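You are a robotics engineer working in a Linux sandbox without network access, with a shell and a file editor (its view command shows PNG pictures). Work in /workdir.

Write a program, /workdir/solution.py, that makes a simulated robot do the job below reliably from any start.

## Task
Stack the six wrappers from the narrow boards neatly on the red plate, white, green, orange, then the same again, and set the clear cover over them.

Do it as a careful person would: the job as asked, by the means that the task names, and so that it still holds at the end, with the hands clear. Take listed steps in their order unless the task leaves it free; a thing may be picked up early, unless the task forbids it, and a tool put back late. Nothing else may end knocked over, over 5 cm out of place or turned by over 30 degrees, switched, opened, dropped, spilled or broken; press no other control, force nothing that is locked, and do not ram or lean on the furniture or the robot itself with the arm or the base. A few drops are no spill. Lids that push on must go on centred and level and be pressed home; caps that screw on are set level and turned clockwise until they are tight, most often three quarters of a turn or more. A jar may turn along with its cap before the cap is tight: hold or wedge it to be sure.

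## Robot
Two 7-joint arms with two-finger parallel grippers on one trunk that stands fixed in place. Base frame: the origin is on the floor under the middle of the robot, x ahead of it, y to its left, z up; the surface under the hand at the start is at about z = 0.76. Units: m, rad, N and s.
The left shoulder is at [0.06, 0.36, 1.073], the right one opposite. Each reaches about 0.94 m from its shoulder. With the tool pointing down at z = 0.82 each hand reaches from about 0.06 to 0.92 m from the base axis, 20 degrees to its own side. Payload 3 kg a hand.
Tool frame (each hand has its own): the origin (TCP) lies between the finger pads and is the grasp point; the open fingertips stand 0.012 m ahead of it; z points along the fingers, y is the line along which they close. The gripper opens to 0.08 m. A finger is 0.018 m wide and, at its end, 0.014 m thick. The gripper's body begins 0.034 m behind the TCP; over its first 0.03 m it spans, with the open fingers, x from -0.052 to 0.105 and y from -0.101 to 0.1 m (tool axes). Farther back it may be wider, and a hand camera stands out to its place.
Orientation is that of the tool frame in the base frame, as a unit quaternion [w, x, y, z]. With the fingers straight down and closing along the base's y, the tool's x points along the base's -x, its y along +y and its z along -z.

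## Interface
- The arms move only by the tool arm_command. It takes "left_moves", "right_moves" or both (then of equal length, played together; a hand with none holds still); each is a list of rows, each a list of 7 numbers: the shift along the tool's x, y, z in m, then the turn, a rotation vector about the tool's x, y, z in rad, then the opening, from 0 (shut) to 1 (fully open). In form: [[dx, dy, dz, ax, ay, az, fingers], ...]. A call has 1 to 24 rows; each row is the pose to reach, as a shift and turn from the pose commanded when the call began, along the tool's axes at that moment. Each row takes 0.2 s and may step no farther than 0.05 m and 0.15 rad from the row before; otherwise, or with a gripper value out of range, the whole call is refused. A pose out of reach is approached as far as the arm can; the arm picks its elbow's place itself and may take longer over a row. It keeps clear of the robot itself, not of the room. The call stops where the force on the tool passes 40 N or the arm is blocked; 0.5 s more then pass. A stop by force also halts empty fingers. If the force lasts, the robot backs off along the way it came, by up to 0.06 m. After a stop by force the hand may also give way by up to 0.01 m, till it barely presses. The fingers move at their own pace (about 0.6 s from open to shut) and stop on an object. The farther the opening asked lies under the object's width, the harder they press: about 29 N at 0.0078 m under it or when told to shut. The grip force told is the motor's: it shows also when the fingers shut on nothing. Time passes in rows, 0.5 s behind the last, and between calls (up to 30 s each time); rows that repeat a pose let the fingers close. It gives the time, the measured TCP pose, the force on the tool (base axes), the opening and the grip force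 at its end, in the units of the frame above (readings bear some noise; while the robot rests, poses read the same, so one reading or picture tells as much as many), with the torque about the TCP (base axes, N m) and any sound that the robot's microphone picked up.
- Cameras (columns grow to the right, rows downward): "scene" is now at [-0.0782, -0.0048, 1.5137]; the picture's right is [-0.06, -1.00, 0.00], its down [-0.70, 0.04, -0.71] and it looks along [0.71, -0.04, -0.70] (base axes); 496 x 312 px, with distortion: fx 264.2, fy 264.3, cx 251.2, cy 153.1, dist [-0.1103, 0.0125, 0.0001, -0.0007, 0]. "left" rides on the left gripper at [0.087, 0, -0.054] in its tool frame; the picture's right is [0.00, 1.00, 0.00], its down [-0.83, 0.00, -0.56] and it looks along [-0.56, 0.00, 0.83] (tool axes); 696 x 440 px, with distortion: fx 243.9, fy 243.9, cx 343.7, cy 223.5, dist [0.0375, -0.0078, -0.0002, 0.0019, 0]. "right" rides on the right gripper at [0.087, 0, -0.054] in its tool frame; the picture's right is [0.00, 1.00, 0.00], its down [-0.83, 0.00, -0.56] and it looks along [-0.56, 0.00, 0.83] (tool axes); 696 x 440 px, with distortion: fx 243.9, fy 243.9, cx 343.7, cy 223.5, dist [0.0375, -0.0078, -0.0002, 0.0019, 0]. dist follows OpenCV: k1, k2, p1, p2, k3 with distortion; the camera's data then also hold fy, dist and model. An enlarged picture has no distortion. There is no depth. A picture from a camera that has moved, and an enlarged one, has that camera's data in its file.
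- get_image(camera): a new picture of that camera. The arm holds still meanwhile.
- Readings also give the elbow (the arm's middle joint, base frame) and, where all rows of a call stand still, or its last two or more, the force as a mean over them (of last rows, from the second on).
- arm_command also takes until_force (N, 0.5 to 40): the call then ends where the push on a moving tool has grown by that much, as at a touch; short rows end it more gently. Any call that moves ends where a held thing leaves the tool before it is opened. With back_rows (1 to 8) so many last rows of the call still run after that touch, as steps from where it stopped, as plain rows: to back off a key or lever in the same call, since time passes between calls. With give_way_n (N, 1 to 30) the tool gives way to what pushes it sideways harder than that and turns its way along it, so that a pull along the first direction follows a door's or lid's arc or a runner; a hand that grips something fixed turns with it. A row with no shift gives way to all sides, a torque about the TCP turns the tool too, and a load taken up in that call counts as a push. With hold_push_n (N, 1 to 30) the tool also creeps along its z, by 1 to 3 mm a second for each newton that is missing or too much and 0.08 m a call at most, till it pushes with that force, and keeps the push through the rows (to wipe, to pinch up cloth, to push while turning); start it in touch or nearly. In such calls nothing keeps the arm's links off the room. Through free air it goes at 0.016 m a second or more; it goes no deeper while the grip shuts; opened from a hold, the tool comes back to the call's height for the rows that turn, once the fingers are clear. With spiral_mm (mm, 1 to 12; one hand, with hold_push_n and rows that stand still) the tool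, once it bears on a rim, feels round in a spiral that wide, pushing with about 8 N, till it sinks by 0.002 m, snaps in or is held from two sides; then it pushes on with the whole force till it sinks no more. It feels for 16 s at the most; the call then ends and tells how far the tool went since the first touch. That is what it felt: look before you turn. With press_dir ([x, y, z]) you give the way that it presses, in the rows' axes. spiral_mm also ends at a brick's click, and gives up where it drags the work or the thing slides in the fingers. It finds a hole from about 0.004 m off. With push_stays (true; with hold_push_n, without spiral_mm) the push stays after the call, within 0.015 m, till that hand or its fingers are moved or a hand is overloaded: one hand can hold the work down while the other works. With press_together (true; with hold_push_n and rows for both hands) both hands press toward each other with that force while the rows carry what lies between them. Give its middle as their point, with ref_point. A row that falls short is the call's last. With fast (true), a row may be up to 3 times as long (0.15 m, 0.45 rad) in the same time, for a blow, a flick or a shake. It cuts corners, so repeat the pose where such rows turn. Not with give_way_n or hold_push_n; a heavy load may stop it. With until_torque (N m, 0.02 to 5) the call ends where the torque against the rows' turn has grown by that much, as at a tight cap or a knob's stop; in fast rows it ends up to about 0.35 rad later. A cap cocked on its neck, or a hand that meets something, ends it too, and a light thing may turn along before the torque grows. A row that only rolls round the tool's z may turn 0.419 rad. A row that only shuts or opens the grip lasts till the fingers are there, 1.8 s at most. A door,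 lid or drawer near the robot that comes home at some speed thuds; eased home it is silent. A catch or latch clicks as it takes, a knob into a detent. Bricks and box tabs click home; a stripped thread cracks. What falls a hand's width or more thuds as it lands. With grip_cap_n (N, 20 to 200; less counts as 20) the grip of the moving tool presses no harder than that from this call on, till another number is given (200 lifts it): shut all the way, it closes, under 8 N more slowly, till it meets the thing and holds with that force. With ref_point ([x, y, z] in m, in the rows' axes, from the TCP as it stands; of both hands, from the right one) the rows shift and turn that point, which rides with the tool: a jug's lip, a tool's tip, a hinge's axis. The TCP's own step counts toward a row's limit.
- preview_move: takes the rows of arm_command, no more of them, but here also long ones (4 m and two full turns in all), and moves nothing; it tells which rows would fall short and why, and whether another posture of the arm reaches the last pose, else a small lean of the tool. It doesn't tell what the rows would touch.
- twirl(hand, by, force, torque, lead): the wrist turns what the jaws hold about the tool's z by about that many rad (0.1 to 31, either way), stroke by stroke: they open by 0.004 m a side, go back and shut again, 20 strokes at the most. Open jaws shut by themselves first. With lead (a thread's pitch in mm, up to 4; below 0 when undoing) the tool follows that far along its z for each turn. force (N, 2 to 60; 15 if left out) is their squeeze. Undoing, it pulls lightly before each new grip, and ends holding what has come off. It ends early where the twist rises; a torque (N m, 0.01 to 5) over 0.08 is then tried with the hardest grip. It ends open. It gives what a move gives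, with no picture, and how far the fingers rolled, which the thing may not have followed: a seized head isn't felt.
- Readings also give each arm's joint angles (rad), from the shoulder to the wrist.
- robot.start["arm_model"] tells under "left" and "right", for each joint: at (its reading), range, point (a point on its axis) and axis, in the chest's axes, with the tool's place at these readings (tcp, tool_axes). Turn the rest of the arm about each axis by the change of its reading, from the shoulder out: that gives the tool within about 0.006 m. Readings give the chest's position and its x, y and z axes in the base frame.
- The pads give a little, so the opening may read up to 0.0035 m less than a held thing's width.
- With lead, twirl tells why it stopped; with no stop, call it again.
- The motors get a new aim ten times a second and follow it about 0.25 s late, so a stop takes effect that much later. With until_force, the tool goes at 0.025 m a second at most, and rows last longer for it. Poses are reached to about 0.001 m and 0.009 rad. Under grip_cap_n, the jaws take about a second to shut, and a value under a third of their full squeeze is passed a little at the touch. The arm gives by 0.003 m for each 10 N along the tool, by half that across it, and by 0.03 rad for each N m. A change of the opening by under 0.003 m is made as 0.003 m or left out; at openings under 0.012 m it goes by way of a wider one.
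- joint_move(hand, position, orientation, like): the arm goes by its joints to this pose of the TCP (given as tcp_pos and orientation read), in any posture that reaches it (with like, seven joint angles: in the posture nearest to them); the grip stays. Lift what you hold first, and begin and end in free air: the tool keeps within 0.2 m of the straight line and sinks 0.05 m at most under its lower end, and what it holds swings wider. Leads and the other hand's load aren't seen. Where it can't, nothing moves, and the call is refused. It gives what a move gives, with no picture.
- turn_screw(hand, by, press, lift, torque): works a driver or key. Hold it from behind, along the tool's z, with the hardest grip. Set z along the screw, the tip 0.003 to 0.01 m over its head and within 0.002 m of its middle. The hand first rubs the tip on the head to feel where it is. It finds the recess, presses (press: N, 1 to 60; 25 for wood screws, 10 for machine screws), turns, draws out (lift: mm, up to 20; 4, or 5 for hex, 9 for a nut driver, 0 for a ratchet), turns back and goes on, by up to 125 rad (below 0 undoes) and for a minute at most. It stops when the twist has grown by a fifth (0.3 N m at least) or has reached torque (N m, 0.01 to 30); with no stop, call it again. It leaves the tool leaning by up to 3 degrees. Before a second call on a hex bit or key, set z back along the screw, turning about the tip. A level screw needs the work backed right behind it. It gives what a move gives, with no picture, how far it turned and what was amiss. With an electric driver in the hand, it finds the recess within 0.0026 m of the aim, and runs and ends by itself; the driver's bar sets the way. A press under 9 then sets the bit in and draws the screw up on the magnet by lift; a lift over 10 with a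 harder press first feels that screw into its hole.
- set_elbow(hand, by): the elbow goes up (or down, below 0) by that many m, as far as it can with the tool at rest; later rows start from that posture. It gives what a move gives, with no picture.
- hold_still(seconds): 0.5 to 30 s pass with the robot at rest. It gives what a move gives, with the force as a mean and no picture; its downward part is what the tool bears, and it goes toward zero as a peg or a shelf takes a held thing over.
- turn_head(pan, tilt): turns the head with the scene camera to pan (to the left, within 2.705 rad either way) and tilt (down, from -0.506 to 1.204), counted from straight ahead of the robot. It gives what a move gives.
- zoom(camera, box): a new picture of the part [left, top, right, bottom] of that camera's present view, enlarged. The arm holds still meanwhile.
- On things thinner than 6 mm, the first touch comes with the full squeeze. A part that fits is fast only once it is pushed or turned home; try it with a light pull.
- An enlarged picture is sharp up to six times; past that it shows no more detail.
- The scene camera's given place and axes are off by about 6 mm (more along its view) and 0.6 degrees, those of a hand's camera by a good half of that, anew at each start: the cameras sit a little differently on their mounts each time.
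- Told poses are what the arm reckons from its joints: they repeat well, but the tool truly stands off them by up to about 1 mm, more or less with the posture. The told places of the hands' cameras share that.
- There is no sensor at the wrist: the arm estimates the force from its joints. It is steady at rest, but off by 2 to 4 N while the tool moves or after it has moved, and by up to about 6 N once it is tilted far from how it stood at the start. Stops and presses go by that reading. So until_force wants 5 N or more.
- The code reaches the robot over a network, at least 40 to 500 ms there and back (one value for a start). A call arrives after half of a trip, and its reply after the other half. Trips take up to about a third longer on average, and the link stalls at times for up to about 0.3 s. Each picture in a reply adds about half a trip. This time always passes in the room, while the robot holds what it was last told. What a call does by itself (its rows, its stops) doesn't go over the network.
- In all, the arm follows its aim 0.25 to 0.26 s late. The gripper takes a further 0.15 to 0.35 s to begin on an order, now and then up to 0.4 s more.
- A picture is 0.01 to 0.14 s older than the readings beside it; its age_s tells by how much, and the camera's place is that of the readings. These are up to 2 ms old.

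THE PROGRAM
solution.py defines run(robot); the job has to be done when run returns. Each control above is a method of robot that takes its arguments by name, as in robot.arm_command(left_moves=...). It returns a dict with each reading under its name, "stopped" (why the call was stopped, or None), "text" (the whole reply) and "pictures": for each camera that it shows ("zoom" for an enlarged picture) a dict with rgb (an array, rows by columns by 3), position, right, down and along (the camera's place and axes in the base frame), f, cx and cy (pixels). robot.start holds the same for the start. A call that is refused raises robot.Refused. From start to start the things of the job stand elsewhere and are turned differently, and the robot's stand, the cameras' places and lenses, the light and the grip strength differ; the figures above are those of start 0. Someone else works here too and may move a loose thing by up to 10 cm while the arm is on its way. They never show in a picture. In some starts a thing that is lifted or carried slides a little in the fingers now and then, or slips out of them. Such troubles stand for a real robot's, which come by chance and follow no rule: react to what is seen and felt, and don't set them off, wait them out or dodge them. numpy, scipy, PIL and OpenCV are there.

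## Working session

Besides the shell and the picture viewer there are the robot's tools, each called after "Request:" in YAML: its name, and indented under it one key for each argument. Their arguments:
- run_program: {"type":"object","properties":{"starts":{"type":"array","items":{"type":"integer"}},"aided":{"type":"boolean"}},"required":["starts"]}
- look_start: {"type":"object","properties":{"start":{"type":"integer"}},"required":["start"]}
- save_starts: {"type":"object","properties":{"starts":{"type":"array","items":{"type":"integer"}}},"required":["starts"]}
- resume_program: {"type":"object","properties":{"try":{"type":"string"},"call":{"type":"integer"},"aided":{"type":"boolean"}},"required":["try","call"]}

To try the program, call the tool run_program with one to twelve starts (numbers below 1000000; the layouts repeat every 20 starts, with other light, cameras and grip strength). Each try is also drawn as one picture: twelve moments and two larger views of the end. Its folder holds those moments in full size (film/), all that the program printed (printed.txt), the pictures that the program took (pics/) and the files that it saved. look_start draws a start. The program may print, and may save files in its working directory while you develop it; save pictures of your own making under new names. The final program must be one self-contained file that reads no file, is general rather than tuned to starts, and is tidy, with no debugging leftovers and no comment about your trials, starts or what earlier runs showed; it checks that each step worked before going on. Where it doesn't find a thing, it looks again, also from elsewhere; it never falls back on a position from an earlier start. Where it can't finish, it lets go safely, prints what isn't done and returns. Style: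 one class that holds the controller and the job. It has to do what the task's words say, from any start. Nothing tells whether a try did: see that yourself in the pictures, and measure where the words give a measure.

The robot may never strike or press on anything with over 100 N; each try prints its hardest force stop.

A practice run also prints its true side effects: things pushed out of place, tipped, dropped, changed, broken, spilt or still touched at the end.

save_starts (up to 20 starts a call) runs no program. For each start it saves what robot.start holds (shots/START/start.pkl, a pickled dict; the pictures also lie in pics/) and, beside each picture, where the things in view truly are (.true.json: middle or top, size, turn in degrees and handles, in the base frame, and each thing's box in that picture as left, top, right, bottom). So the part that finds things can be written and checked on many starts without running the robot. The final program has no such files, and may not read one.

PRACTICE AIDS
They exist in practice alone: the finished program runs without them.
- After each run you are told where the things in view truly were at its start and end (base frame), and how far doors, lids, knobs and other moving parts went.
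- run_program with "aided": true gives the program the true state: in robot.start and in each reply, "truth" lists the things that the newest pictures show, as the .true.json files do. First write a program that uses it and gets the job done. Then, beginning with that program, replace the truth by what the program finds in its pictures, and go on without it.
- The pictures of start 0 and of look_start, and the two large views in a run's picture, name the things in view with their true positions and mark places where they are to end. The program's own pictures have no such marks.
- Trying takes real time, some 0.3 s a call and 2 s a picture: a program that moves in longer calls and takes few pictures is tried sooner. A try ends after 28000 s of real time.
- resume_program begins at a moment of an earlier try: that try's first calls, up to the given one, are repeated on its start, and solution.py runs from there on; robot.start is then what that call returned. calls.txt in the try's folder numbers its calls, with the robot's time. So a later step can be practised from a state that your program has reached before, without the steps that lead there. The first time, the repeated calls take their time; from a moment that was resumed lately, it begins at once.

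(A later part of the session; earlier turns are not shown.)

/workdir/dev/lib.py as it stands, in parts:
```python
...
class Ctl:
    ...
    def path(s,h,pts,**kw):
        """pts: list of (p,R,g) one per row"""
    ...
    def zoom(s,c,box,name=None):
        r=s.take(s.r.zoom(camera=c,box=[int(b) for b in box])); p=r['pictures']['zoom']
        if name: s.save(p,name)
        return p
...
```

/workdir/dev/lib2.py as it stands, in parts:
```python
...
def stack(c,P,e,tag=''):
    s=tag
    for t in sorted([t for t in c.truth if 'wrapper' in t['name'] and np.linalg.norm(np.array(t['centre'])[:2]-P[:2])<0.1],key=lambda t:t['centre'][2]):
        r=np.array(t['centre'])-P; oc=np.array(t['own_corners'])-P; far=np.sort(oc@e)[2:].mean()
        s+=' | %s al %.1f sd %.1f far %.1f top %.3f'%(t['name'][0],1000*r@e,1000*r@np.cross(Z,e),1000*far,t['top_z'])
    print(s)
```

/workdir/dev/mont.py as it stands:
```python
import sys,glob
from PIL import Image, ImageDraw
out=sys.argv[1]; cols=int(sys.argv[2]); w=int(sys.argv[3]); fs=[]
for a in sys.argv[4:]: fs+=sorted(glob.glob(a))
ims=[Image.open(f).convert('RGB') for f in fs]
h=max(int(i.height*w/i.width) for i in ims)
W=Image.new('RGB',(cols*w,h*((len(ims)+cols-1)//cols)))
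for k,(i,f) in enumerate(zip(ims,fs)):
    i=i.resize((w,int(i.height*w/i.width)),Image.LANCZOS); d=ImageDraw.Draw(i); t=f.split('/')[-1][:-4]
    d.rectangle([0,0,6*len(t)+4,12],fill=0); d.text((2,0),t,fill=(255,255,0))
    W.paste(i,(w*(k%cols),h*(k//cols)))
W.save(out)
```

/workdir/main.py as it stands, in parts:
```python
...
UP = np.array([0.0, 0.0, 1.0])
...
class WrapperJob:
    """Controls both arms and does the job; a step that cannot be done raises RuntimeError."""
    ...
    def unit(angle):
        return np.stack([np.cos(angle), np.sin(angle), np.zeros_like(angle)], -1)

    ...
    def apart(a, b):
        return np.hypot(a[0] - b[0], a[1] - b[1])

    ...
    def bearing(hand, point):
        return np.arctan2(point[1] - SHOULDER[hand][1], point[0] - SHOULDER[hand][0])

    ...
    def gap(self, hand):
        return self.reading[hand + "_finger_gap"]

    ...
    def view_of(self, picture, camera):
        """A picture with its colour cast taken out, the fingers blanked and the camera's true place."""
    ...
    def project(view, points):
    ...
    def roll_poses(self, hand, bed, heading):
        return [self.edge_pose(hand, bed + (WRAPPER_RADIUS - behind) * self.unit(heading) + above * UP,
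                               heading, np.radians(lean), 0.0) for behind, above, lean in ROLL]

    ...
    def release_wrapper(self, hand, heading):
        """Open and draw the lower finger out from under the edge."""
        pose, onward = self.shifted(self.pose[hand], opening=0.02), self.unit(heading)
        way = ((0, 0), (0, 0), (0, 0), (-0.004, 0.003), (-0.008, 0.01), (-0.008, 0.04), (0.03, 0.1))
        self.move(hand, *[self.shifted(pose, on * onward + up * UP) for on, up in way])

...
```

```bash
cd /workdir && cat > dev/hook.py <<'EOF'


# ---- dev hook ----
import sys, pickle, time, traceback
np.set_printoptions(precision=1, suppress=True, linewidth=200)
def mm(v):
    return None if v is None else np.round(1000*np.array(v,float),1)
class Proxy:
    def __init__(s, robot):
        s.r=robot; s.start=robot.start; s.Refused=robot.Refused; s.T={}; s.truth=robot.start.get('truth'); s.n=0; s.t=0; s.last=robot.start; s.npic=0
    def __getattr__(s, name):
        f=getattr(s.r,name)
        def g(**kw):
            r=f(**kw); s.n+=1
            if r.get('truth'): s.truth=r['truth']
            if 'time' in r: s.t=r['time']
            if 'left_tcp_pos' in r: s.last=r
            if r.get('stopped'): log('   STOP',name,r['stopped'])
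            for l in r['text'].split('\n'):
                if any(w in l for w in ('leant','sound','heard','short','slip')) and name!='preview_move': log('   TEXT',l[:200])
            if name=='get_image':
                c=kw['camera']; p=r['pictures'][c]; s.npic=s.n
                pickle.dump(dict(pic={k:v for k,v in p.items() if k!='rgb'},cam=c,truth=r.get('truth'),
                  read={k:v for k,v in s.last.items() if k not in('pictures','truth','text')},
                  state={k:v for k,v in vars(JOB[0]).items() if k not in ('robot','reading')}),open(f'c{s.n:03d}.pkl','wb'))
                cv2.imwrite(f'c{s.n:03d}.png',p['rgb'][:,:,::-1].copy())
            return r
        return g
JOB=[None]
def log(*a):
    P=JOB[0].robot if JOB[0] else None
    print(f'[{P.n:3d} {P.t:5.0f}]' if P else '',*a,flush=True)
class Dev(WrapperJob):
    def true(s,name,near=None):
        T=[t for t in (s.robot.truth or []) if t['name']==name]
        if not T: return None
        return np.array(min(T,key=lambda t:0 if near is None else np.linalg.norm(np.array(t['centre'])-near))['centre'])
    def err(s,name,p):
        if p is None: return 'none'
        t=s.true(name,p)
        return f'{mm(p)}' if t is None else f'err {mm(p-t)}'
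    def move(s,hand,*way,**kw):
        ok=super().move(hand,*way,**kw)
        if not ok: log('   move short',hand,mm(s.pose[hand]-way[-1]),np.round(s.reading[hand+'_joint angles'],2).tolist())
        return ok
    def survey(s):
        super().survey()
        log('survey',[(w.colour[0],s.err(w.colour+' wrapper',w.centre)) for w in s.wrappers],'plate',s.err('red plate',s.plate),'knob',s.err('clear cover',s.knob))
    def calibrate(s,hand):
        ok=super().calibrate(hand); log('calib',hand,ok,mm(s.mount[hand])); return ok
    def hover_over(s,colour):
        w,hand,heading=super().hover_over(colour)
        log('hover',colour,hand,s.err(colour+' wrapper',w.centre),'r',mm(w.radius),'over',mm(w.overhang),'head %.0f slant %.2f'%(np.degrees(w.heading),heading-w.heading),'sup',w.support)
        return w,hand,heading
    def take_wrapper(s,colour):
        r=super().take_wrapper(colour); log('taken gap',mm(s.gap(r[0]))); return r
    def find_bed(s,hand):
        b=super().find_bed(hand); log('bed',mm(b),'plate',s.err('red plate',s.plate),'gap',mm(s.gap(hand))); return b
    def debug(s,tag,view,*a):
        if tag=='held':
            lying,bed,heading,aim=a; e=s.unit(heading)
            log('held','none' if lying is None else 'al %.1f sd %.1f sup %d'%(1000*(lying.centre-bed)@e,1000*(lying.centre-bed)@np.cross(UP,e),lying.support),'aim',mm(aim))
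            s.e=e
        elif tag=='laid':
            lying,top=a; e=s.e
            log('laid','none' if lying is None else 'al %.1f sd %.1f r %.1f sup %d'%(1000*(lying.centre-top)@e,1000*(lying.centre-top)@np.cross(UP,e),1000*lying.radius,lying.support))
            if s.robot.truth:
                P=s.true('red plate'); W=sorted([t for t in s.robot.truth if 'wrapper' in t['name'] and s.apart(t['centre'],P)<0.1],key=lambda t:t['centre'][2])
                log('   true stack',' '.join('%s%s'%(t['name'][0],mm(np.array(t['centre'])-P)[:2]) for t in W),'bed',mm(top-P)[:2])
        elif tag=='knob':
            log('knob spot',s.err('clear cover',a[0]),'measured',s.err('clear cover',a[1]),mm(a[1]))
        else:
            log(tag,*[mm(x) if isinstance(x,np.ndarray) else x for x in a])
def run(robot):
    out=sys.stdout; sys.stdout=open('log.txt','w')
    try:
        j=Dev(Proxy(robot)); JOB[0]=j
        j.run(); log('end')
    except Exception:
        traceback.print_exc(file=sys.stdout)
    finally:
        sys.stdout.flush(); sys.stdout=out
EOF
cat > dev/mk.sh <<'EOF'
#!/bin/bash
cat /workdir/main.py /workdir/dev/hook.py > /workdir/solution.py && python -m py_compile /workdir/solution.py && echo ok
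EOF
chmod +x dev/mk.sh; dev/mk.sh
```

```text
ok
```

Request:
run_program:
  starts: [0,1]
  aided: true

```text
start 0: the program ran to its end; ended at 320 s after 156 calls; force stops 0; side effects: none; picture: runs/012_start0/film.png
truly, at the start (base frame, m): white wrapper middle [0.553, 0.208, 0.78], its own corners [[0.588, 0.189, 0.781], [0.572, 0.243, 0.781], [0.518, 0.227, 0.78], [0.533, 0.173, 0.78]], 100% lying open; white wrapper middle [0.578, -0.499, 0.78], its own corners [[0.603, -0.532, 0.781], [0.609, -0.475, 0.781], [0.554, -0.468, 0.78], [0.546, -0.523, 0.78]], 100% lying open; green wrapper middle [0.582, 0.108, 0.78], its own corners [[0.618, 0.088, 0.781], [0.601, 0.142, 0.781], [0.546, 0.127, 0.78], [0.563, 0.073, 0.78]], 100% lying open; green wrapper middle [0.592, -0.395, 0.78], its own corners [[0.616, -0.426, 0.781], [0.624, -0.371, 0.781], [0.568, -0.364, 0.78], [0.559, -0.42, 0.78]], 100% lying open; orange wrapper middle [0.523, 0.309, 0.78], its own corners [[0.558, 0.29, 0.781], [0.543, 0.345, 0.781], [0.489, 0.328, 0.78], [0.504, 0.274, 0.78]], 100% lying open; orange wrapper middle [0.606, -0.291, 0.78], its own corners [[0.63, -0.323, 0.781], [0.637, -0.267, 0.781], [0.581, -0.258, 0.78], [0.574, -0.315, 0.78]], 100% lying open; clear cover middle [0.855, 0.136, 0.788], turned -107.0 degrees; red plate middle [0.642, -0.111, 0.77], turned 179.0 degrees; narrow board middle [0.565, 0.212, 0.77], turned -74.0 degrees; narrow board middle [0.605, -0.397, 0.77], turned -98.0 degrees
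truly, at the end (base frame, m): white wrapper middle [0.644, -0.114, 0.769], its own corners [[0.647, -0.154, 0.769], [0.683, -0.111, 0.769], [0.64, -0.075, 0.769], [0.603, -0.118, 0.769]], 100% lying open; white wrapper middle [0.641, -0.115, 0.773], its own corners [[0.678, -0.132, 0.773], [0.657, -0.079, 0.773], [0.605, -0.098, 0.773], [0.624, -0.151, 0.773]], 100% lying open; green wrapper middle [0.643, -0.114, 0.774], its own corners [[0.646, -0.155, 0.774], [0.681, -0.111, 0.774], [0.64, -0.073, 0.774], [0.603, -0.117, 0.774]], 100% lying open; green wrapper middle [0.643, -0.116, 0.77], its own corners [[0.679, -0.131, 0.77], [0.659, -0.078, 0.77], [0.607, -0.1, 0.77], [0.627, -0.154, 0.77]], 100% lying open; orange wrapper middle [0.641, -0.115, 0.772], its own corners [[0.647, -0.154, 0.771], [0.681, -0.109, 0.771], [0.635, -0.077, 0.771], [0.601, -0.121, 0.771]], 100% lying open; orange wrapper middle [0.647, -0.115, 0.776], its own corners [[0.683, -0.131, 0.776], [0.662, -0.079, 0.776], [0.609, -0.099, 0.776], [0.631, -0.152, 0.776]], 100% lying open; clear cover middle [0.855, 0.136, 0.788], turned -107.0 degrees; red plate middle [0.642, -0.111, 0.77], turned 179.0 degrees; narrow board middle [0.605, -0.397, 0.77], turned -98.0 degrees; filling paddle middle [0.909, -0.686, 0.851], turned 96.0 degrees; second roller swivel middle [0.823, -0.824, 0.781], turned to 0.0 degrees (shut 0.0, open 360.0); narrow board middle [0.565, 0.212, 0.77], turned -74.0 degrees
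truly, parts that move: second roller swivel turns from 0 (shut) to 360 (open) degrees: 0 at the start, 0 to 0 on the way, 0 at the end

start 1: the program ran to its end; ended at 316 s after 144 calls; force stops 0; side effects: none; picture: runs/012_start1/film.png
truly, at the start (base frame, m): white wrapper middle [0.506, 0.101, 0.78], its own corners [[0.531, 0.071, 0.781], [0.536, 0.127, 0.781], [0.48, 0.132, 0.78], [0.474, 0.075, 0.78]], 100% lying open; white wrapper middle [0.587, -0.582, 0.78], its own corners [[0.609, -0.616, 0.781], [0.621, -0.561, 0.781], [0.566, -0.548, 0.78], [0.554, -0.603, 0.78]], 100% lying open; green wrapper middle [0.496, -0.003, 0.78], its own corners [[0.522, -0.034, 0.781], [0.526, 0.022, 0.781], [0.47, 0.028, 0.78], [0.466, -0.029, 0.78]], 100% lying open; green wrapper middle [0.611, -0.479, 0.78], its own corners [[0.632, -0.512, 0.781], [0.645, -0.458, 0.781], [0.59, -0.446, 0.78], [0.576, -0.501, 0.78]], 100% lying open; orange wrapper middle [0.515, 0.206, 0.78], its own corners [[0.541, 0.175, 0.781], [0.546, 0.232, 0.781], [0.49, 0.236, 0.78], [0.484, 0.18, 0.78]], 100% lying open; orange wrapper middle [0.634, -0.377, 0.78], its own corners [[0.656, -0.411, 0.781], [0.667, -0.356, 0.781], [0.613, -0.342, 0.78], [0.601, -0.398, 0.78]], 100% lying open; clear cover middle [0.771, 0.093, 0.788], turned 35.0 degrees; red plate middle [0.509, -0.195, 0.77], turned -97.0 degrees; narrow board middle [0.519, 0.1, 0.77], turned -95.0 degrees; dumpling middle [0.806, -0.183, 0.772]; dumpling middle [0.822, -0.251, 0.774]; dumpling middle [0.842, -0.173, 0.772]; dumpling middle [0.856, -0.243, 0.774]; dumpling middle [0.829, -0.322, 0.774]; narrow board middle [0.623, -0.482, 0.77], turned -103.0 degrees; dumpling middle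 [0.878, -0.177, 0.773]
truly, at the end (base frame, m): white wrapper middle [0.516, -0.191, 0.773], its own corners [[0.552, -0.21, 0.773], [0.535, -0.156, 0.773], [0.481, -0.173, 0.773], [0.498, -0.226, 0.773]], 100% lying open; green wrapper middle [0.516, -0.192, 0.774], its own corners [[0.51, -0.232, 0.774], [0.554, -0.198, 0.775], [0.522, -0.151, 0.774], [0.477, -0.187, 0.775]], 100% lying open; green wrapper middle [0.519, -0.191, 0.77], its own corners [[0.554, -0.209, 0.77], [0.538, -0.155, 0.77], [0.485, -0.173, 0.77], [0.5, -0.228, 0.77]], 100% lying open; orange wrapper middle [0.516, -0.192, 0.772], its own corners [[0.511, -0.232, 0.772], [0.556, -0.197, 0.771], [0.52, -0.153, 0.771], [0.475, -0.188, 0.771]], 100% lying open; orange wrapper middle [0.521, -0.189, 0.776], its own corners [[0.557, -0.207, 0.776], [0.538, -0.154, 0.776], [0.484, -0.171, 0.776], [0.503, -0.225, 0.776]], 100% lying open; clear cover middle [0.771, 0.093, 0.788], turned 35.0 degrees; red plate middle [0.509, -0.195, 0.77], turned -97.0 degrees; narrow board middle [0.623, -0.482, 0.77], turned -103.0 degrees; filling paddle middle [0.809, -0.786, 0.851], turned 96.0 degrees; finished dumpling wrapper middle [0.826, -0.534, 0.761], its own corners [[0.855, -0.564, 0.761], [0.853, -0.507, 0.761], [0.795, -0.504, 0.761], [0.797, -0.563, 0.761]], 100% lying open; dumpling middle [0.841, -0.458, 0.774]; finished dumpling wrapper middle [0.867, -0.555, 0.761], its own corners [[0.894, -0.585, 0.761], [0.894, -0.522, 0.761], [0.836, -0.529, 0.762], [0.836, -0.583, 0.761]], 100% lying open; dumpling middle [0.829, -0.389, 0.773]; dumpling middle [0.877, -0.452, 0.775]; dumpling middle [0.865, -0.382, 0.774]; paper napkin middle [0.921, -0.598, 0.761], its own corners [[0.982, -0.633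, 0.76], [0.962, -0.541, 0.76], [0.866, -0.559, 0.76], [0.884, -0.652, 0.761]], 100% lying open
```

```bash
cd /workdir && cat runs/012_start0/log.txt; echo; cat runs/012_start1/log.txt
```

```text
[ 10    19] survey [('o', 'err [8.5 3.8 0.7]'), ('o', 'err [3.8 2.3 0.7]'), ('w', 'err [4.8 4.1 0.7]'), ('w', 'err [1.2 2.  0.7]'), ('g', 'err [-0.7 -3.9  0.7]'), ('g', 'err [2.  1.1 0.7]')] plate err [4.3 6.4 9. ] knob err [ 2.  6. 28.]
[ 19    37] calib left True [ 2.   0.8  8.8 -0.2 -1.4 -2.2]
[ 28    57] calib right True [-0.5 -1.5  0.5  1.6 -1.2 -5.9]
[ 31    66] hover white left err [ 0.3 -1.7  0.7] r 41.4 over 18.4 head 16 slant 0.00 sup 61
[ 35    75] taken gap 2.0
[ 37    79] bed [ 642.4 -114.3  768. ] plate err [ 0.4 -3.3  9. ] gap 2.0
[ 40    85] held al 2.9 sd 2.7 sup 63 aim [0. 0. 0.]
[ 43    90] bed [ 642.3 -114.4  768. ] plate err [ 0.3 -3.4  9. ] gap 2.0
[ 46    95] held al 0.5 sd -0.9 sup 68 aim [-4.  -0.3  0. ]
[ 48    98] laid al 1.5 sd -0.8 r 40.5 sup 76
[ 48    98]    true stack w[ 1. -4.] bed [ 0.3 -3.4]
[ 51   108] hover green right err [0.7 1.  0.7] r 39.7 over 15.7 head -7 slant 0.00 sup 58
[ 55   118] taken gap 2.0
[ 57   121] bed [ 643.2 -114.9  769.4] plate err [0.9 0.4 9. ] gap 2.0
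[ 60   126] held al -3.2 sd -2.2 sup 62 aim [0. 0. 0.]
[ 63   131] bed [ 643.4 -114.3  769.4] plate err [ 0.8 -0.   9. ] gap 2.0
[ 66   136] held al 3.1 sd -0.3 sup 58 aim [2.1 3.3 0. ]
[ 69   141] bed [ 643.6 -114.5  769.4] plate err [ 1.  -0.2  9. ] gap 2.0
[ 72   146] held al -2.1 sd 0.5 sup 64 aim [-0.9  2.4  0. ]
[ 74   149] laid al -0.4 sd -0.1 r 39.1 sup 80
[ 74   149]    true stack w[ 1. -3.] g[ 0. -4.] bed [ 1.6 -3.5]
[ 77   157] hover orange left err [1.8 0.4 0.7] r 40.5 over 15.5 head 15 slant 0.00 sup 65
[ 81   166] taken gap 2.0
[ 83   172] bed [ 643.9 -116.5  770.8] plate err [ 0.1 -1.7  9. ] gap 2.0
[ 86   177] held al 3.9 sd 0.5 sup 45 aim [0. 0. 0.]
[ 89   182] bed [ 644.2 -116.2  770.8] plate err [2.8 2.9 9. ] gap 2.0
[ 92   187] held al -2.6 sd -0.7 sup 58 aim [-3.3  2.1  0. ]
[ 94   190] laid al -1.5 sd -2.2 r 40.7 sup 90
[ 94   190]    true stack w[ 2. -3.] g[ 1. -5.] o[-1. -4.] bed [ 2.2 -5.2]
[ 97   198] hover white right err [ 1.8 -0.1  0.7] r 39.7 over 14.7 head -7 slant 0.00 sup 63
[101   208] taken gap 2.0
[103   212] bed [ 642.2 -114.5  772.2] plate err [1.1 0.8 9. ] gap 2.0
[106   217] held al 4.1 sd -2.6 sup 62 aim [0. 0. 0.]
[109   222] bed [ 642.5 -114.7  772.2] plate err [1.4 0.3 9. ] gap 2.0
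[112   227] held al -0.1 sd -0.4 sup 59 aim [-4.8  0.8  0. ]
[114   230] laid al -0.4 sd -0.0 r 40.2 sup 74
[114   230]    true stack w[ 2. -3.] g[ 1. -5.] o[-1. -4.] w[-1. -4.] bed [ 0.5 -3.7]
[117   238] hover green left err [ 0.2 -1.3  0.7] r 40.0 over 16.0 head 16 slant 0.00 sup 54
[121   248] taken gap 2.0
[123   252] bed [ 641.9 -115.5  773.6] plate err [ 1.3 -0.3  9. ] gap 2.0
[126   257] held al 5.0 sd -0.0 sup 62 aim [0. 0. 0.]
[129   262] bed [ 642.  -114.9  773.6] plate err [ 1.1 -1.2  9. ] gap 2.0
[132   267] held al 0.9 sd 0.6 sup 70 aim [-3.9  3.2  0. ]
[134   270] laid al 1.5 sd 1.7 r 39.9 sup 90
[134   270]    true stack w[ 2. -3.] g[ 1. -5.] o[-1. -4.] w[-1. -4.] g[ 1. -3.] bed [ 0.  -3.9]
[137   279] hover orange right err [-0.4  0.6  0.7] r 42.0 over 20.0 head -8 slant 0.00 sup 64
[141   288] taken gap 2.0
[143   291] bed [ 642.7 -114.9  775. ] plate err [1.3 0.2 9. ] gap 2.0
[146   296] held al 0.7 sd -2.3 sup 64 aim [0. 0. 0.]
[148   299] laid al 4.4 sd -1.9 r 40.6 sup 67
[148   299]    true stack w[ 2. -3.] g[ 1. -5.] o[-1. -4.] w[-1. -4.] g[ 1. -3.] o[ 5. -4.] bed [ 0.7 -3.9]
[152   311]    TEXT left hand out of reach, approached as far as the arm can: row 3 (row 3: joint 3, 7 at its end (1 is at the shoulder); short by 0.023 m and 0.017 rad)
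[152   311]    move short left [ 1.2 -2.3 56.6  7.7 -6.4 19.6  0. ] [-2.57, -0.75, 2.84, 1.6, 0.71, 0.12, -3.65]
[153   312]    TEXT left hand out of reach, approached as far as the arm can: row 3 (row 3: joint 3, 7 at its end (1 is at the shoulder); short by 0.03 m and 0.017 rad)
[153   312]    move short left [ 1.3 -2.4 57.9  7.7 -6.4 19.6  0. ] [-2.56, -0.75, 2.84, 1.6, 0.71, 0.12, -3.65]
[154   313]    TEXT left hand out of reach, approached as far as the arm can: row 3 (row 3: joint 3, 7 at its end (1 is at the shoulder); short by 0.03 m and 0.017 rad)
[154   313]    move short left [ 0.3 -1.3 59.4  9.8 -6.1 20.3  0. ] [-2.57, -0.75, 2.84, 1.61, 0.71, 0.12, -3.65]
Not done: the left arm does not get to [0.8 0.1 0.9]. 6 of 6 wrappers are stacked.
[156   320] end

[  7    13] survey [('o', 'err [ 9.8 -0.7  0.7]'), ('o', 'err [6.  5.7 0.7]'), ('w', 'err [5.2 5.8 0.7]'), ('g', 'err [-1.6 -3.4  0.7]'), ('w', 'err [ 0.1 -3.2  0.7]'), ('g', 'err [-6.4 -3.1  0.7]')] plate err [5.4 4.3 9. ] knob err [ 5.  4. 28.]
[ 15    28] calib left True [ 0.3  2.6  5.4 -8.8  3.2  0.3]
[ 25    52] calib right True [ 0.   1.   2.6 -4.5  1.8 -2. ]
[ 28    61] hover white left err [-1.9 -0.   0.7] r 41.2 over 17.2 head -5 slant 0.00 sup 59
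[ 32    72] taken gap 1.8
[ 34    76] bed [ 510.9 -189.7  768. ] plate err [1.9 5.3 9. ] gap 1.8
[ 37    81] held al 0.6 sd -0.2 sup 60 aim [0. 0. 0.]
[ 39    84] laid al 2.7 sd -0.2 r 39.8 sup 82
[ 39    84]    true stack w[4. 3.] bed [1.9 5.3]
[ 43    95] hover green right err [-0.2  0.   0.7] r 39.7 over 14.7 head -13 slant 0.00 sup 59
[ 47   105] taken gap 1.8
[ 49   108] bed [ 513.5 -191.8  769.4] plate err [0.6 1.7 9. ] gap 1.8
[ 52   114] held al -2.5 sd -2.8 sup 60 aim [0. 0. 0.]
[ 55   120] bed [ 513.4 -191.5  769.4] plate err [0.2 0.8 9. ] gap 1.8
[ 58   125] held al 2.8 sd 0.2 sup 58 aim [1.4 3.5 0. ]
[ 60   129] laid al 4.8 sd -0.6 r 39.2 sup 81
[ 60   129]    true stack w[4. 3.] g[9. 5.] bed [4.4 3.5]
[ 63   137] hover orange left err [ 0.2 -0.4  0.7] r 40.6 over 15.6 head -5 slant 0.00 sup 62
[ 67   148] taken gap 1.8
[ 69   152] bed [ 515.2 -191.9  770.8] plate err [2.1 4.  9. ] gap 1.8
[ 72   158] held al 0.1 sd -0.2 sup 61 aim [0. 0. 0.]
[ 74   161] laid al 1.2 sd -0.4 r 40.0 sup 66
[ 74   161]    true stack w[5. 2.] g[10.  4.] o[7. 3.] bed [6.2 3.1]
[ 78   171] hover white right err [1.2 0.  0.7] r 39.7 over 13.7 head -13 slant 0.00 sup 64
[ 82   182] taken gap 1.8
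[ 84   185] bed [ 516.1 -191.4  772.2] plate err [0.4 0.7 9. ] gap 1.8
[ 87   191] held al 3.3 sd -2.9 sup 53 aim [0. 0. 0.]
[ 90   197] bed [ 515.8 -191.3  772.2] plate err [0.3 1.1 9. ] gap 1.8
[ 93   202] held al -5.7 sd -0.0 sup 57 aim [-4.1  1.6  0. ]
[ 96   208] bed [ 516.1 -191.6  772.2] plate err [0.5 0.4 9. ] gap 1.8
[ 99   214] held al 2.1 sd 0.7 sup 40 aim [1.2 3.6 0. ]
[101   217] laid al 0.6 sd 0.6 r 39.3 sup 69
[101   217]    true stack w[5. 2.] g[10.  4.] o[7. 3.] w[7. 4.] bed [7.1 3.4]
[104   227] hover green left err [-0.3 -0.6  0.7] r 40.1 over 15.1 head -5 slant 0.00 sup 53
[108   237] taken gap 1.8
[110   241] bed [ 515.9 -191.8  773.6] plate err [2.7 7.  9. ] gap 1.8
[113   246] held al -0.9 sd -2.0 sup 60 aim [0. 0. 0.]
[115   250] laid al 0.4 sd -1.6 r 39.2 sup 73
[115   250]    true stack w[5. 2.] g[10.  4.] o[7. 3.] w[7. 4.] g[7. 3.] bed [6.9 3.2]
[119   260] hover orange right err [-0.5  0.2  0.7] r 41.6 over 18.6 head -13 slant 0.00 sup 66
[123   270] taken gap 1.8
[125   273] bed [ 516.7 -191.2  775. ] plate err [0.4 0.9 9. ] gap 1.8
[128   279] held al -3.8 sd -1.2 sup 62 aim [0. 0. 0.]
[131   284] bed [ 516.6 -191.   775. ] plate err [0.3 0.9 9. ] gap 1.8
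[134   290] held al 0.3 sd -0.4 sup 32 aim [3.1 2.5 0. ]
[136   294] laid al 5.1 sd -0.1 r 40.2 sup 67
[136   294]    true stack w[5. 2.] g[10.  4.] o[7. 3.] w[7. 4.] g[7. 3.] o[12.  6.] bed [7.6 4. ]
[140   306]    TEXT left hand out of reach, approached as far as the arm can: row 3 (row 3: joint 3, 7 at its end (1 is at the shoulder); short by 0.035 m and 0.017 rad)
[140   306]    move short left [ -0.2  -2.4 100.8   5.9  -0.6  18.4   0. ] [-2.45, -0.5, 2.86, 1.9, 0.67, 0.04, -3.66]
[141   307]    TEXT left hand out of reach, approached as far as the arm can: row 3 (row 3: joint 3, 7 at its end (1 is at the shoulder); short by 0.035 m and 0.017 rad)
[141   307]    move short left [  0.3  -1.1 102.3  10.8 -11.5  16.    0. ] [-2.46, -0.49, 2.86, 1.9, 0.67, 0.06, -3.66]
[142   308]    TEXT left hand out of reach, approached as far as the arm can: row 3 (row 3: joint 3, 7 at its end (1 is at the shoulder); short by 0.036 m and 0.017 rad)
[142   308]    move short left [  0.3  -1.2 103.2   5.9  -0.6  18.4   0. ] [-2.45, -0.49, 2.85, 1.9, 0.67, 0.05, -3.66]
Not done: the left arm does not get to [0.8 0.1 0.9]. 6 of 6 wrappers are stacked.
[144   316] end
```

View /workdir/runs/012_start0/film.png

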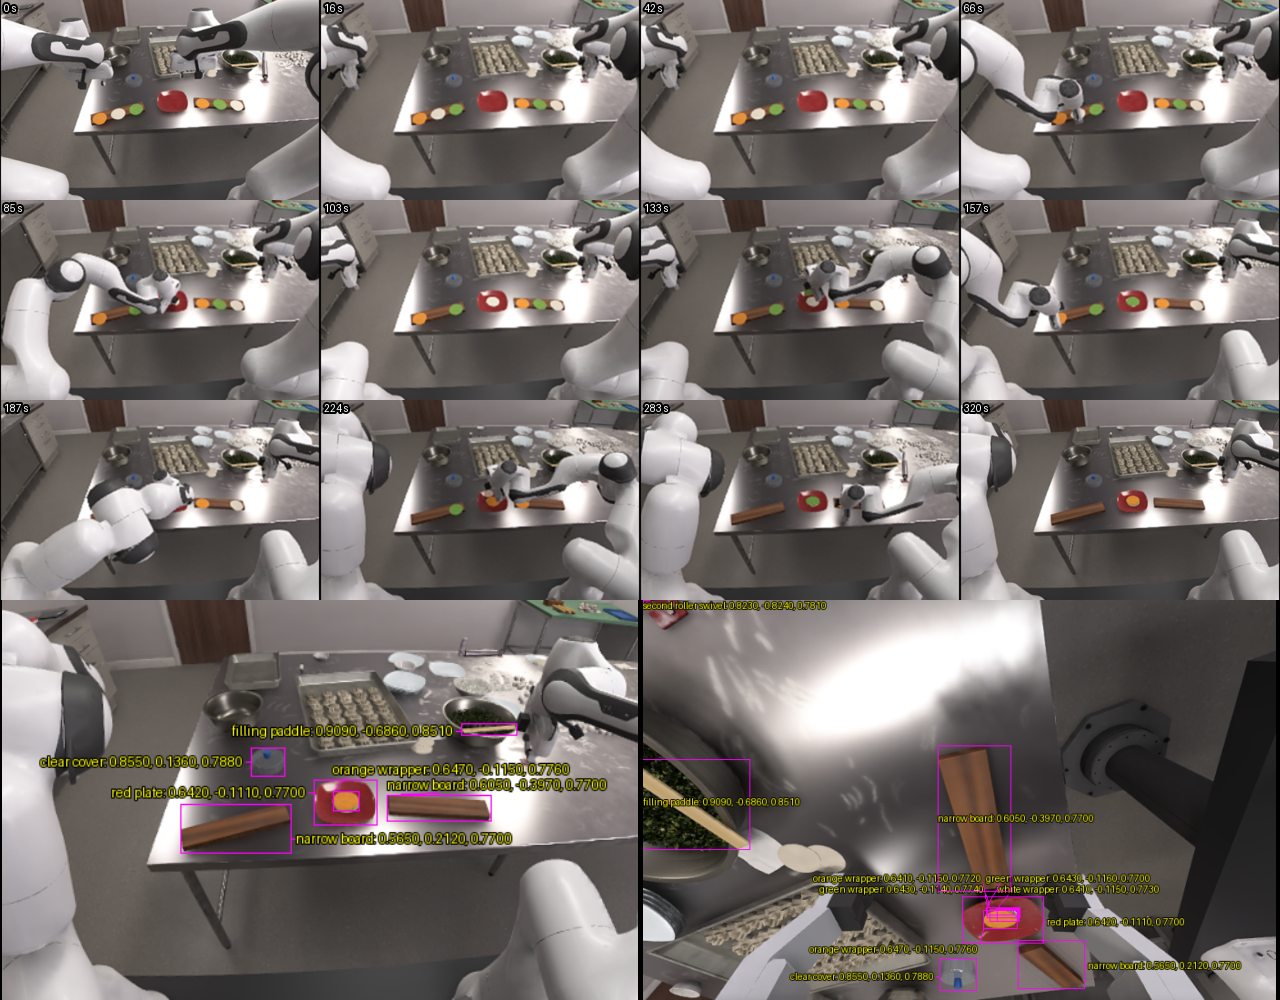

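```bash
cd /workdir && python - <<'EOF'
import pickle,glob,numpy as np
np.set_printoptions(precision=2,suppress=True,linewidth=170)
for f in sorted(glob.glob('runs/012_start0/c*.pkl')):
    d=pickle.load(open(f,'rb')); r=d['read']
    print(f[-8:-4],d['cam'][0],np.array(r['left_joint angles']),np.array(r['right_joint angles']))
s=pickle.load(open('shots/0/start.pkl','rb'))
import json
print(json.dumps(s['arm_model']['left'],default=lambda x:np.round(x,4).tolist())[:2500])
EOF
```

```text
c003 s [-0.1   0.1  -0.31  2.08  0.04  0.96 -1.63] [-0.04  0.11 -0.37  2.08  0.05  0.96 -1.64]
c004 l [-0.1   0.1  -0.31  2.08  0.04  0.96 -1.63] [-0.04  0.11 -0.37  2.08  0.05  0.96 -1.64]
c005 r [-0.1   0.1  -0.31  2.08  0.04  0.96 -1.63] [-0.04  0.11 -0.37  2.08  0.05  0.96 -1.64]
c007 l [ 0.2  -0.16  0.24  2.3   0.04  0.99  0.41] [-0.04  0.11 -0.37  2.08  0.05  0.96 -1.64]
c010 r [-0.1   0.11 -0.3   2.08  0.04  0.96 -1.63] [ 0.21 -0.22  0.13  2.37  0.03  0.98  0.33]
c013 l [ 0.24  0.25  0.05  2.28 -0.03  0.62  0.31] [-0.05  0.11 -0.36  2.08  0.05  0.96 -1.63]
c015 l [ 0.21  0.01  0.08  2.29 -0.    0.84 -0.7 ] [-0.05  0.11 -0.36  2.08  0.05  0.96 -1.63]
c017 l [ 0.3   0.18 -0.03  2.54 -0.2  -0.08 -1.42] [-0.05  0.11 -0.36  2.08  0.05  0.96 -1.63]
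c019 l [ 0.32  0.11 -0.12  2.59 -0.78 -0.09 -2.  ] [-0.05  0.11 -0.36  2.08  0.05  0.96 -1.63]
c022 r [-0.21  0.1  -0.2   2.08  0.03  0.96 -1.62] [ 0.21  0.3  -0.28  2.21  0.13  0.64  0.2 ]
c024 r [-0.2   0.1  -0.2   2.08  0.03  0.96 -1.62] [ 0.17  0.07 -0.24  2.22  0.02  0.85 -0.72]
c026 r [-0.2   0.1  -0.2   2.08  0.03  0.96 -1.62] [ 0.04  0.22 -0.06  2.48  0.18 -0.07 -1.73]
c028 r [-0.2   0.1  -0.2   2.08  0.03  0.96 -1.62] [ 0.05  0.14 -0.15  2.58 -0.4  -0.09 -2.33]
c031 l [-0.44  0.14  0.73  2.52 -1.54  0.38  0.44] [-0.29  0.1  -0.12  2.08  0.02  0.96 -1.61]
c037 l [-0.05  0.95  0.84  1.63 -1.31  0.49 -0.78] [-0.29  0.1  -0.12  2.08  0.02  0.96 -1.61]
c040 l [-0.03  1.08  0.8   1.63 -1.32  0.56 -0.81] [-0.29  0.1  -0.12  2.08  0.02  0.96 -1.61]
c043 l [-0.04  0.96  0.84  1.62 -1.31  0.49 -0.79] [-0.29  0.1  -0.12  2.08  0.02  0.96 -1.61]
c046 l [-0.01  1.06  0.78  1.64 -1.29  0.54 -0.81] [-0.29  0.1  -0.12  2.08  0.02  0.96 -1.61]
c048 l [-0.05  0.98  0.92  1.59 -1.12  0.7  -0.95] [-0.29  0.1  -0.12  2.08  0.02  0.96 -1.61]
c051 r [-1.72  0.57  1.46  2.04 -0.64  1.12 -1.16] [ 1.63 -0.59 -1.87  2.5  -1.92  0.42 -0.07]
c057 r [-1.72  0.57  1.46  2.04 -0.64  1.11 -1.16] [ 2.4  -0.92 -1.99  2.06 -1.7   0.58 -0.49]
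c060 r [-1.72  0.57  1.46  2.04 -0.64  1.11 -1.16] [ 2.47 -1.04 -2.13  2.06 -1.7   0.62 -0.52]
c063 r [-1.72  0.57  1.46  2.04 -0.64  1.12 -1.16] [ 2.4  -0.93 -1.99  2.06 -1.7   0.58 -0.5 ]
c066 r [-1.72  0.57  1.46  2.04 -0.64  1.11 -1.16] [ 2.48 -1.04 -2.13  2.05 -1.7   0.62 -0.52]
c069 r [-1.72  0.58  1.47  2.04 -0.65  1.12 -1.15] [ 2.41 -0.92 -2.    2.06 -1.7   0.58 -0.49]
c072 r [-1.72  0.58  1.47  2.04 -0.65  1.12 -1.15] [ 2.48 -1.03 -2.14  2.06 -1.7   0.62 -0.51]
c074 r [-1.72  0.58  1.47  2.04 -0.65  1.12 -1.15] [ 2.41 -0.94 -1.95  2.04 -1.43  0.73 -0.7 ]
c077 l [-2.22 -0.01  2.25  2.65 -1.85  0.17  0.56] [ 1.41 -0.83 -1.57  2.02 -0.87  1.27 -1.02]
c083 l [-2.11 -0.75  2.79  1.68  0.72  0.23 -2.07] [ 1.41 -0.82 -1.57  2.02 -0.87  1.27 -1.02]
c086 l [-1.85 -0.99  2.49  1.64  1.15  0.46 -2.27] [ 1.41 -0.82 -1.57  2.02 -0.87  1.27 -1.02]
c089 l [-1.8  -0.92  2.39  1.61  1.21  0.44 -2.31] [ 1.41 -0.82 -1.57  2.02 -0.87  1.27 -1.02]
c092 l [-1.81 -1.02  2.43  1.65  1.22  0.49 -2.3 ] [ 1.41 -0.82 -1.57  2.02 -0.87  1.27 -1.02]
c094 l [-1.77 -0.93  2.3   1.59  1.03  0.65 -2.14] [ 1.41 -0.82 -1.57  2.02 -0.87  1.27 -1.02]
c097 r [-2.24 -0.49  1.72  2.05  0.56  1.08 -1.98] [ 1.3  -0.9  -1.79  2.51 -1.92  0.55 -0.45]
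c103 r [-2.24 -0.49  1.72  2.05  0.56  1.08 -1.98] [ 2.33 -1.09 -1.87  2.06 -1.79  0.73 -0.53]
c106 r [-2.24 -0.49  1.72  2.05  0.56  1.08 -1.98] [ 2.38 -1.17 -2.02  2.08 -1.79  0.76 -0.54]
c109 r [-2.24 -0.49  1.72  2.05  0.56  1.08 -1.98] [ 2.33 -1.09 -1.87  2.07 -1.78  0.73 -0.53]
c112 r [-2.24 -0.49  1.72  2.05  0.56  1.08 -1.98] [ 2.38 -1.16 -2.02  2.09 -1.79  0.76 -0.53]
c114 r [-2.24 -0.49  1.72  2.05  0.56  1.08 -1.98] [ 2.34 -1.07 -1.84  2.06 -1.54  0.85 -0.68]
c117 l [-1.18 -1.02  1.9   2.33  1.23  0.42 -1.41] [ 1.43 -1.   -1.5   2.   -1.02  1.4  -0.94]
c123 l [-1.72 -0.98  2.27  1.61  1.34  0.51 -2.35] [ 1.43 -1.   -1.5   2.   -1.02  1.4  -0.94]
c126 l [-1.74 -1.08  2.33  1.64  1.33  0.57 -2.33] [ 1.43 -1.   -1.5   2.   -1.02  1.4  -0.94]
c129 l [-1.72 -0.98  2.27  1.61  1.33  0.51 -2.35] [ 1.43 -1.   -1.5   2.   -1.02  1.4  -0.94]
c132 l [-1.73 -1.07  2.33  1.66  1.33  0.57 -2.34] [ 1.43 -1.   -1.5   2.   -1.02  1.4  -0.94]
c134 l [-1.69 -0.99  2.18  1.6   1.16  0.73 -2.2 ] [ 1.43 -1.   -1.5   2.   -1.02  1.4  -0.94]
c137 r [-2.22 -0.61  1.66  2.04  0.68  1.14 -2.06] [ 1.83 -0.89 -1.75  2.47 -1.92  0.81 -0.01]
c143 r [-2.22 -0.61  1.66  2.04  0.68  1.14 -2.06] [ 2.33 -1.08 -1.88  2.07 -1.78  0.72 -0.52]
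c146 r [-2.22 -0.61  1.66  2.04  0.68  1.14 -2.06] [ 2.39 -1.16 -2.02  2.08 -1.77  0.76 -0.55]
c148 r [-2.22 -0.61  1.66  2.04  0.68  1.14 -2.06] [ 2.34 -1.06 -1.84  2.04 -1.52  0.86 -0.7 ]
c149 r [-2.22 -0.61  1.66  2.04  0.68  1.14 -2.06] [ 2.34 -1.06 -1.84  2.04 -1.52  0.86 -0.7 ]
{"at": [0.10367, -0.23544, 0.08884, 2.40454, 0.02496, 0.97093, 0.17593], "range": [[-2.86234, 2.86234], [-1.72788, 1.72788], [-2.86234, 2.86234], [0.10472, 3.03687], [-2.86234, 2.86234], [-0.57596, 3.12414], [-3.64774, 2.07694]], "point": [[0.06, 0.36, 0.0], [0.06, 0.36, 0.0], [-0.0133, 0.3676, 0.3073], [0.0654, 0.3521, 0.3265], [0.4231, 0.2864, 0.178], [0.4231, 0.2864, 0.178], [0.5098, 0.271, 0.0711]], "axis": [[0.0, 0.0, -1.0], [0.1035, 0.9946, 0.0], [0.232, -0.0241, -0.9724], [0.1889, 0.9818, 0.0207], [-0.8131, 0.1446, 0.5639], [0.1752, 0.9845, 0.0001], [-0.0008, 0.0, 1.0]], "slides": [false, false, false, false, false, false, false], "tcp": [0.5099, 0.271, -0.0289], "tool_axes": [[-1.0, 0.0001, -0.0008], [0.0001, 1.0, 0.0], [0.0008, 0.0, -1.0]]}
```

```bash
cd /workdir && cat > dev/off.py <<'EOF'
import sys,pickle,cv2,numpy as np
sys.path[:0]=['/workdir','/workdir/dev']
import main
from main import *
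class R: pass
def load(f):
    """job and view for runs/xx/cNNN"""
    d=pickle.load(open(f+'.pkl','rb')); r=R(); r.start=d['read']; J=WrapperJob(r); vars(J).update(d['state'])
    pic=dict(d['pic'],rgb=cv2.imread(f+'.png')[:,:,::-1].copy())
    return J,J.view_of(pic,d['cam']),d
def topimg(J,v,centre,half=0.07,cell=0.0004):
    t=np.arange(half,-half,-cell); P=centre+np.stack(np.broadcast_arrays(t[:,None],t,0.0),-1)
    im=cv2.remap(v.picture['rgb'],J.project(v,P),None,cv2.INTER_LINEAR)[:,:,::-1].copy()
    px=lambda p:(int(round((half-(p[1]-centre[1]))/cell)),int(round((half-(p[0]-centre[0]))/cell)))
    return im,px
EOF
python - <<'EOF'
import sys; sys.path[:0]=['/workdir/dev']
from off import *
ims=[]
for run,ns in (('012_start1',(90,93,96,99,101,125,128,131,134,136)),):
  for n in ns:
    J,v,d=load(f'runs/{run}/c{n:03d}')
    c=J.bed(); im,px=topimg(J,v,c,0.075,0.0005); cv2.circle(im,px(c),80,(255,0,0),1); cv2.putText(im,str(n),(5,20),0,0.6,(0,255,255),2); ims.append(im[:300,:300])
cv2.imwrite('/tmp/m.png',np.vstack([np.hstack(ims[:5]),np.hstack(ims[5:])]))
EOF
python dev/mont.py /tmp/m2.png 3 520 runs/012_start1/c{125,128,134,136,093,034}.png
```

```text
(no output)
```

View /tmp/m.png

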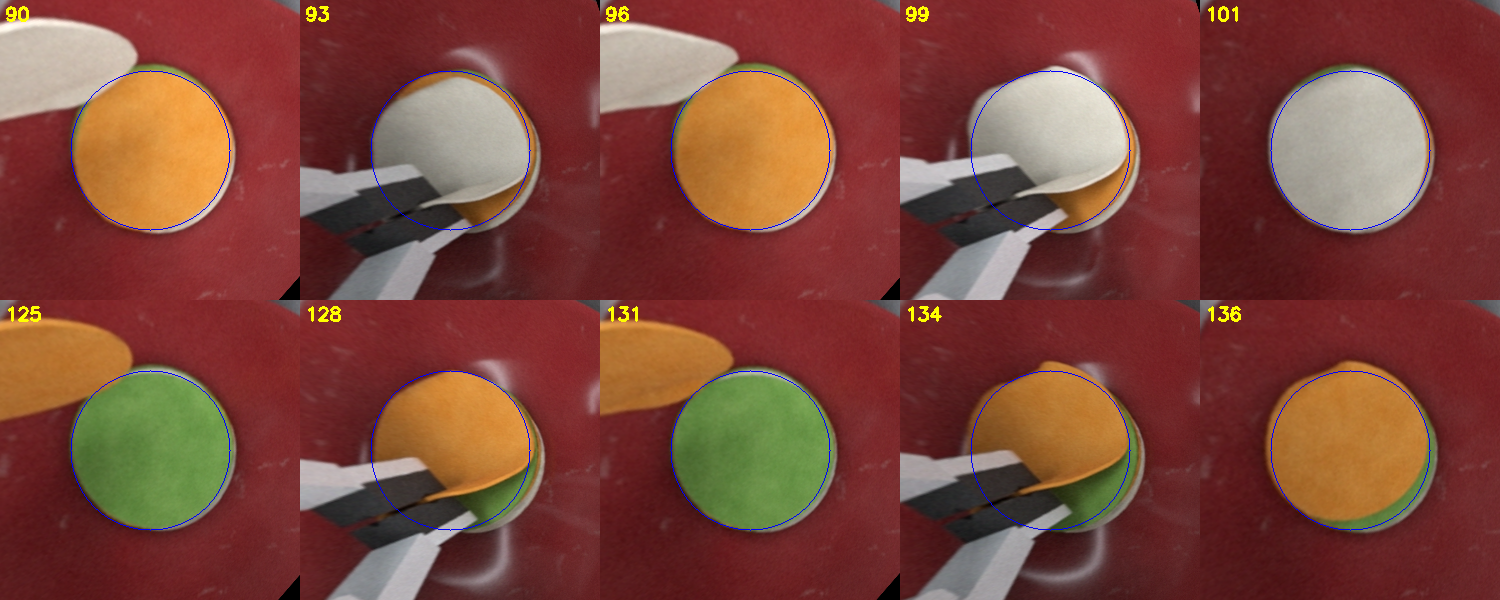

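View /tmp/m2.png

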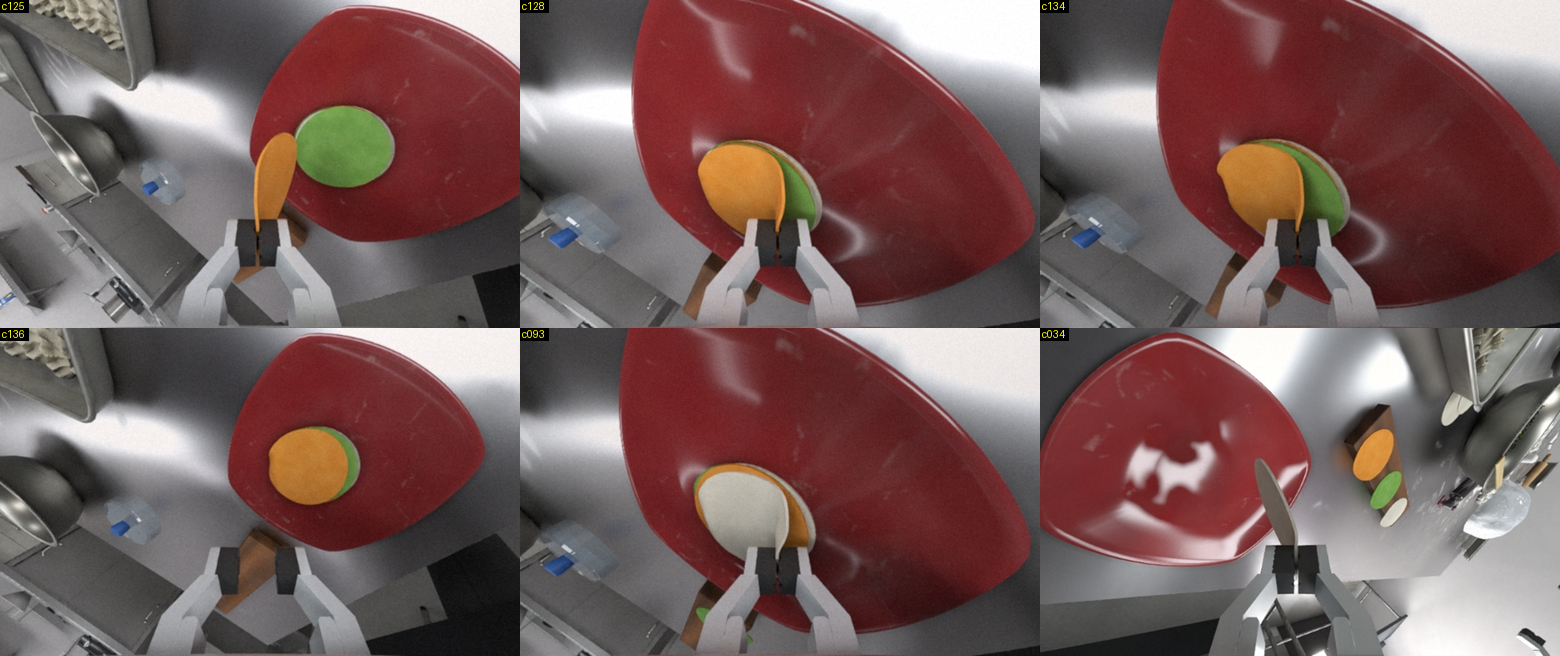

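```bash
cd /workdir && cat > dev/exp_roll.py <<'EOF'
import sys,pickle; sys.path[:0]=['/workdir','/workdir/dev']
import main, cv2, numpy as np
from main import *
exec(open('/workdir/dev/exp_cfg.py').read())
def run(robot):
    J=WrapperJob(robot); d=pickle.load(open(STATE,'rb')); vars(J).update(d['state']); hand=d['cam']
    bed=J.bed(); heading=J.bearing(hand,bed); e=J.unit(heading); main.ROLL=PATH
    way=J.roll_poses(hand,bed,heading)
    J.move(hand,way[0],way[0],step=0.015)
    for k,p in enumerate(way):
        J.move(hand,p,step=0.008)
        im=robot.zoom(camera=hand,box=[200,110,470,320])['pictures']['zoom']['rgb']
        cv2.imwrite(f'z{k:02d}_{PATH[k][0]*1000:.0f}_{PATH[k][1]*1000:.0f}.png',im[:,:,::-1].copy())
    J.release_wrapper(hand,heading)
    r=robot.get_image(camera=hand); cv2.imwrite('z99.png',r['pictures'][hand]['rgb'][60:270,200:470,::-1].copy())
    for t in sorted([t for t in r['truth'] if 'wrapper' in t['name'] and J.apart(t['centre'],bed)<0.1],key=lambda t:t['centre'][2]):
        x=np.array(t['centre'])-bed; print(t['name'][0],'al %.1f sd %.1f top %.3f'%(1000*x@e,1000*x@np.cross(UP,e),t['top_z']),end=' | ')
EOF
cat > dev/exp_cfg.py <<'EOF'
STATE='/workdir/runs/012_start1/c125.pkl'
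PATH=((0.0015, 0.077, 32), (0.005,0.073,32), (0.0085, 0.069, 32), (0.0145,0.0645,32), (0.0205, 0.060, 32), (0.0325, 0.051, 31),
        (0.0425, 0.041, 29), (0.0505, 0.030, 27), (0.0625, 0.012, 22))
EOF
cp dev/exp_roll.py solution.py
```

```text
(no output)
```

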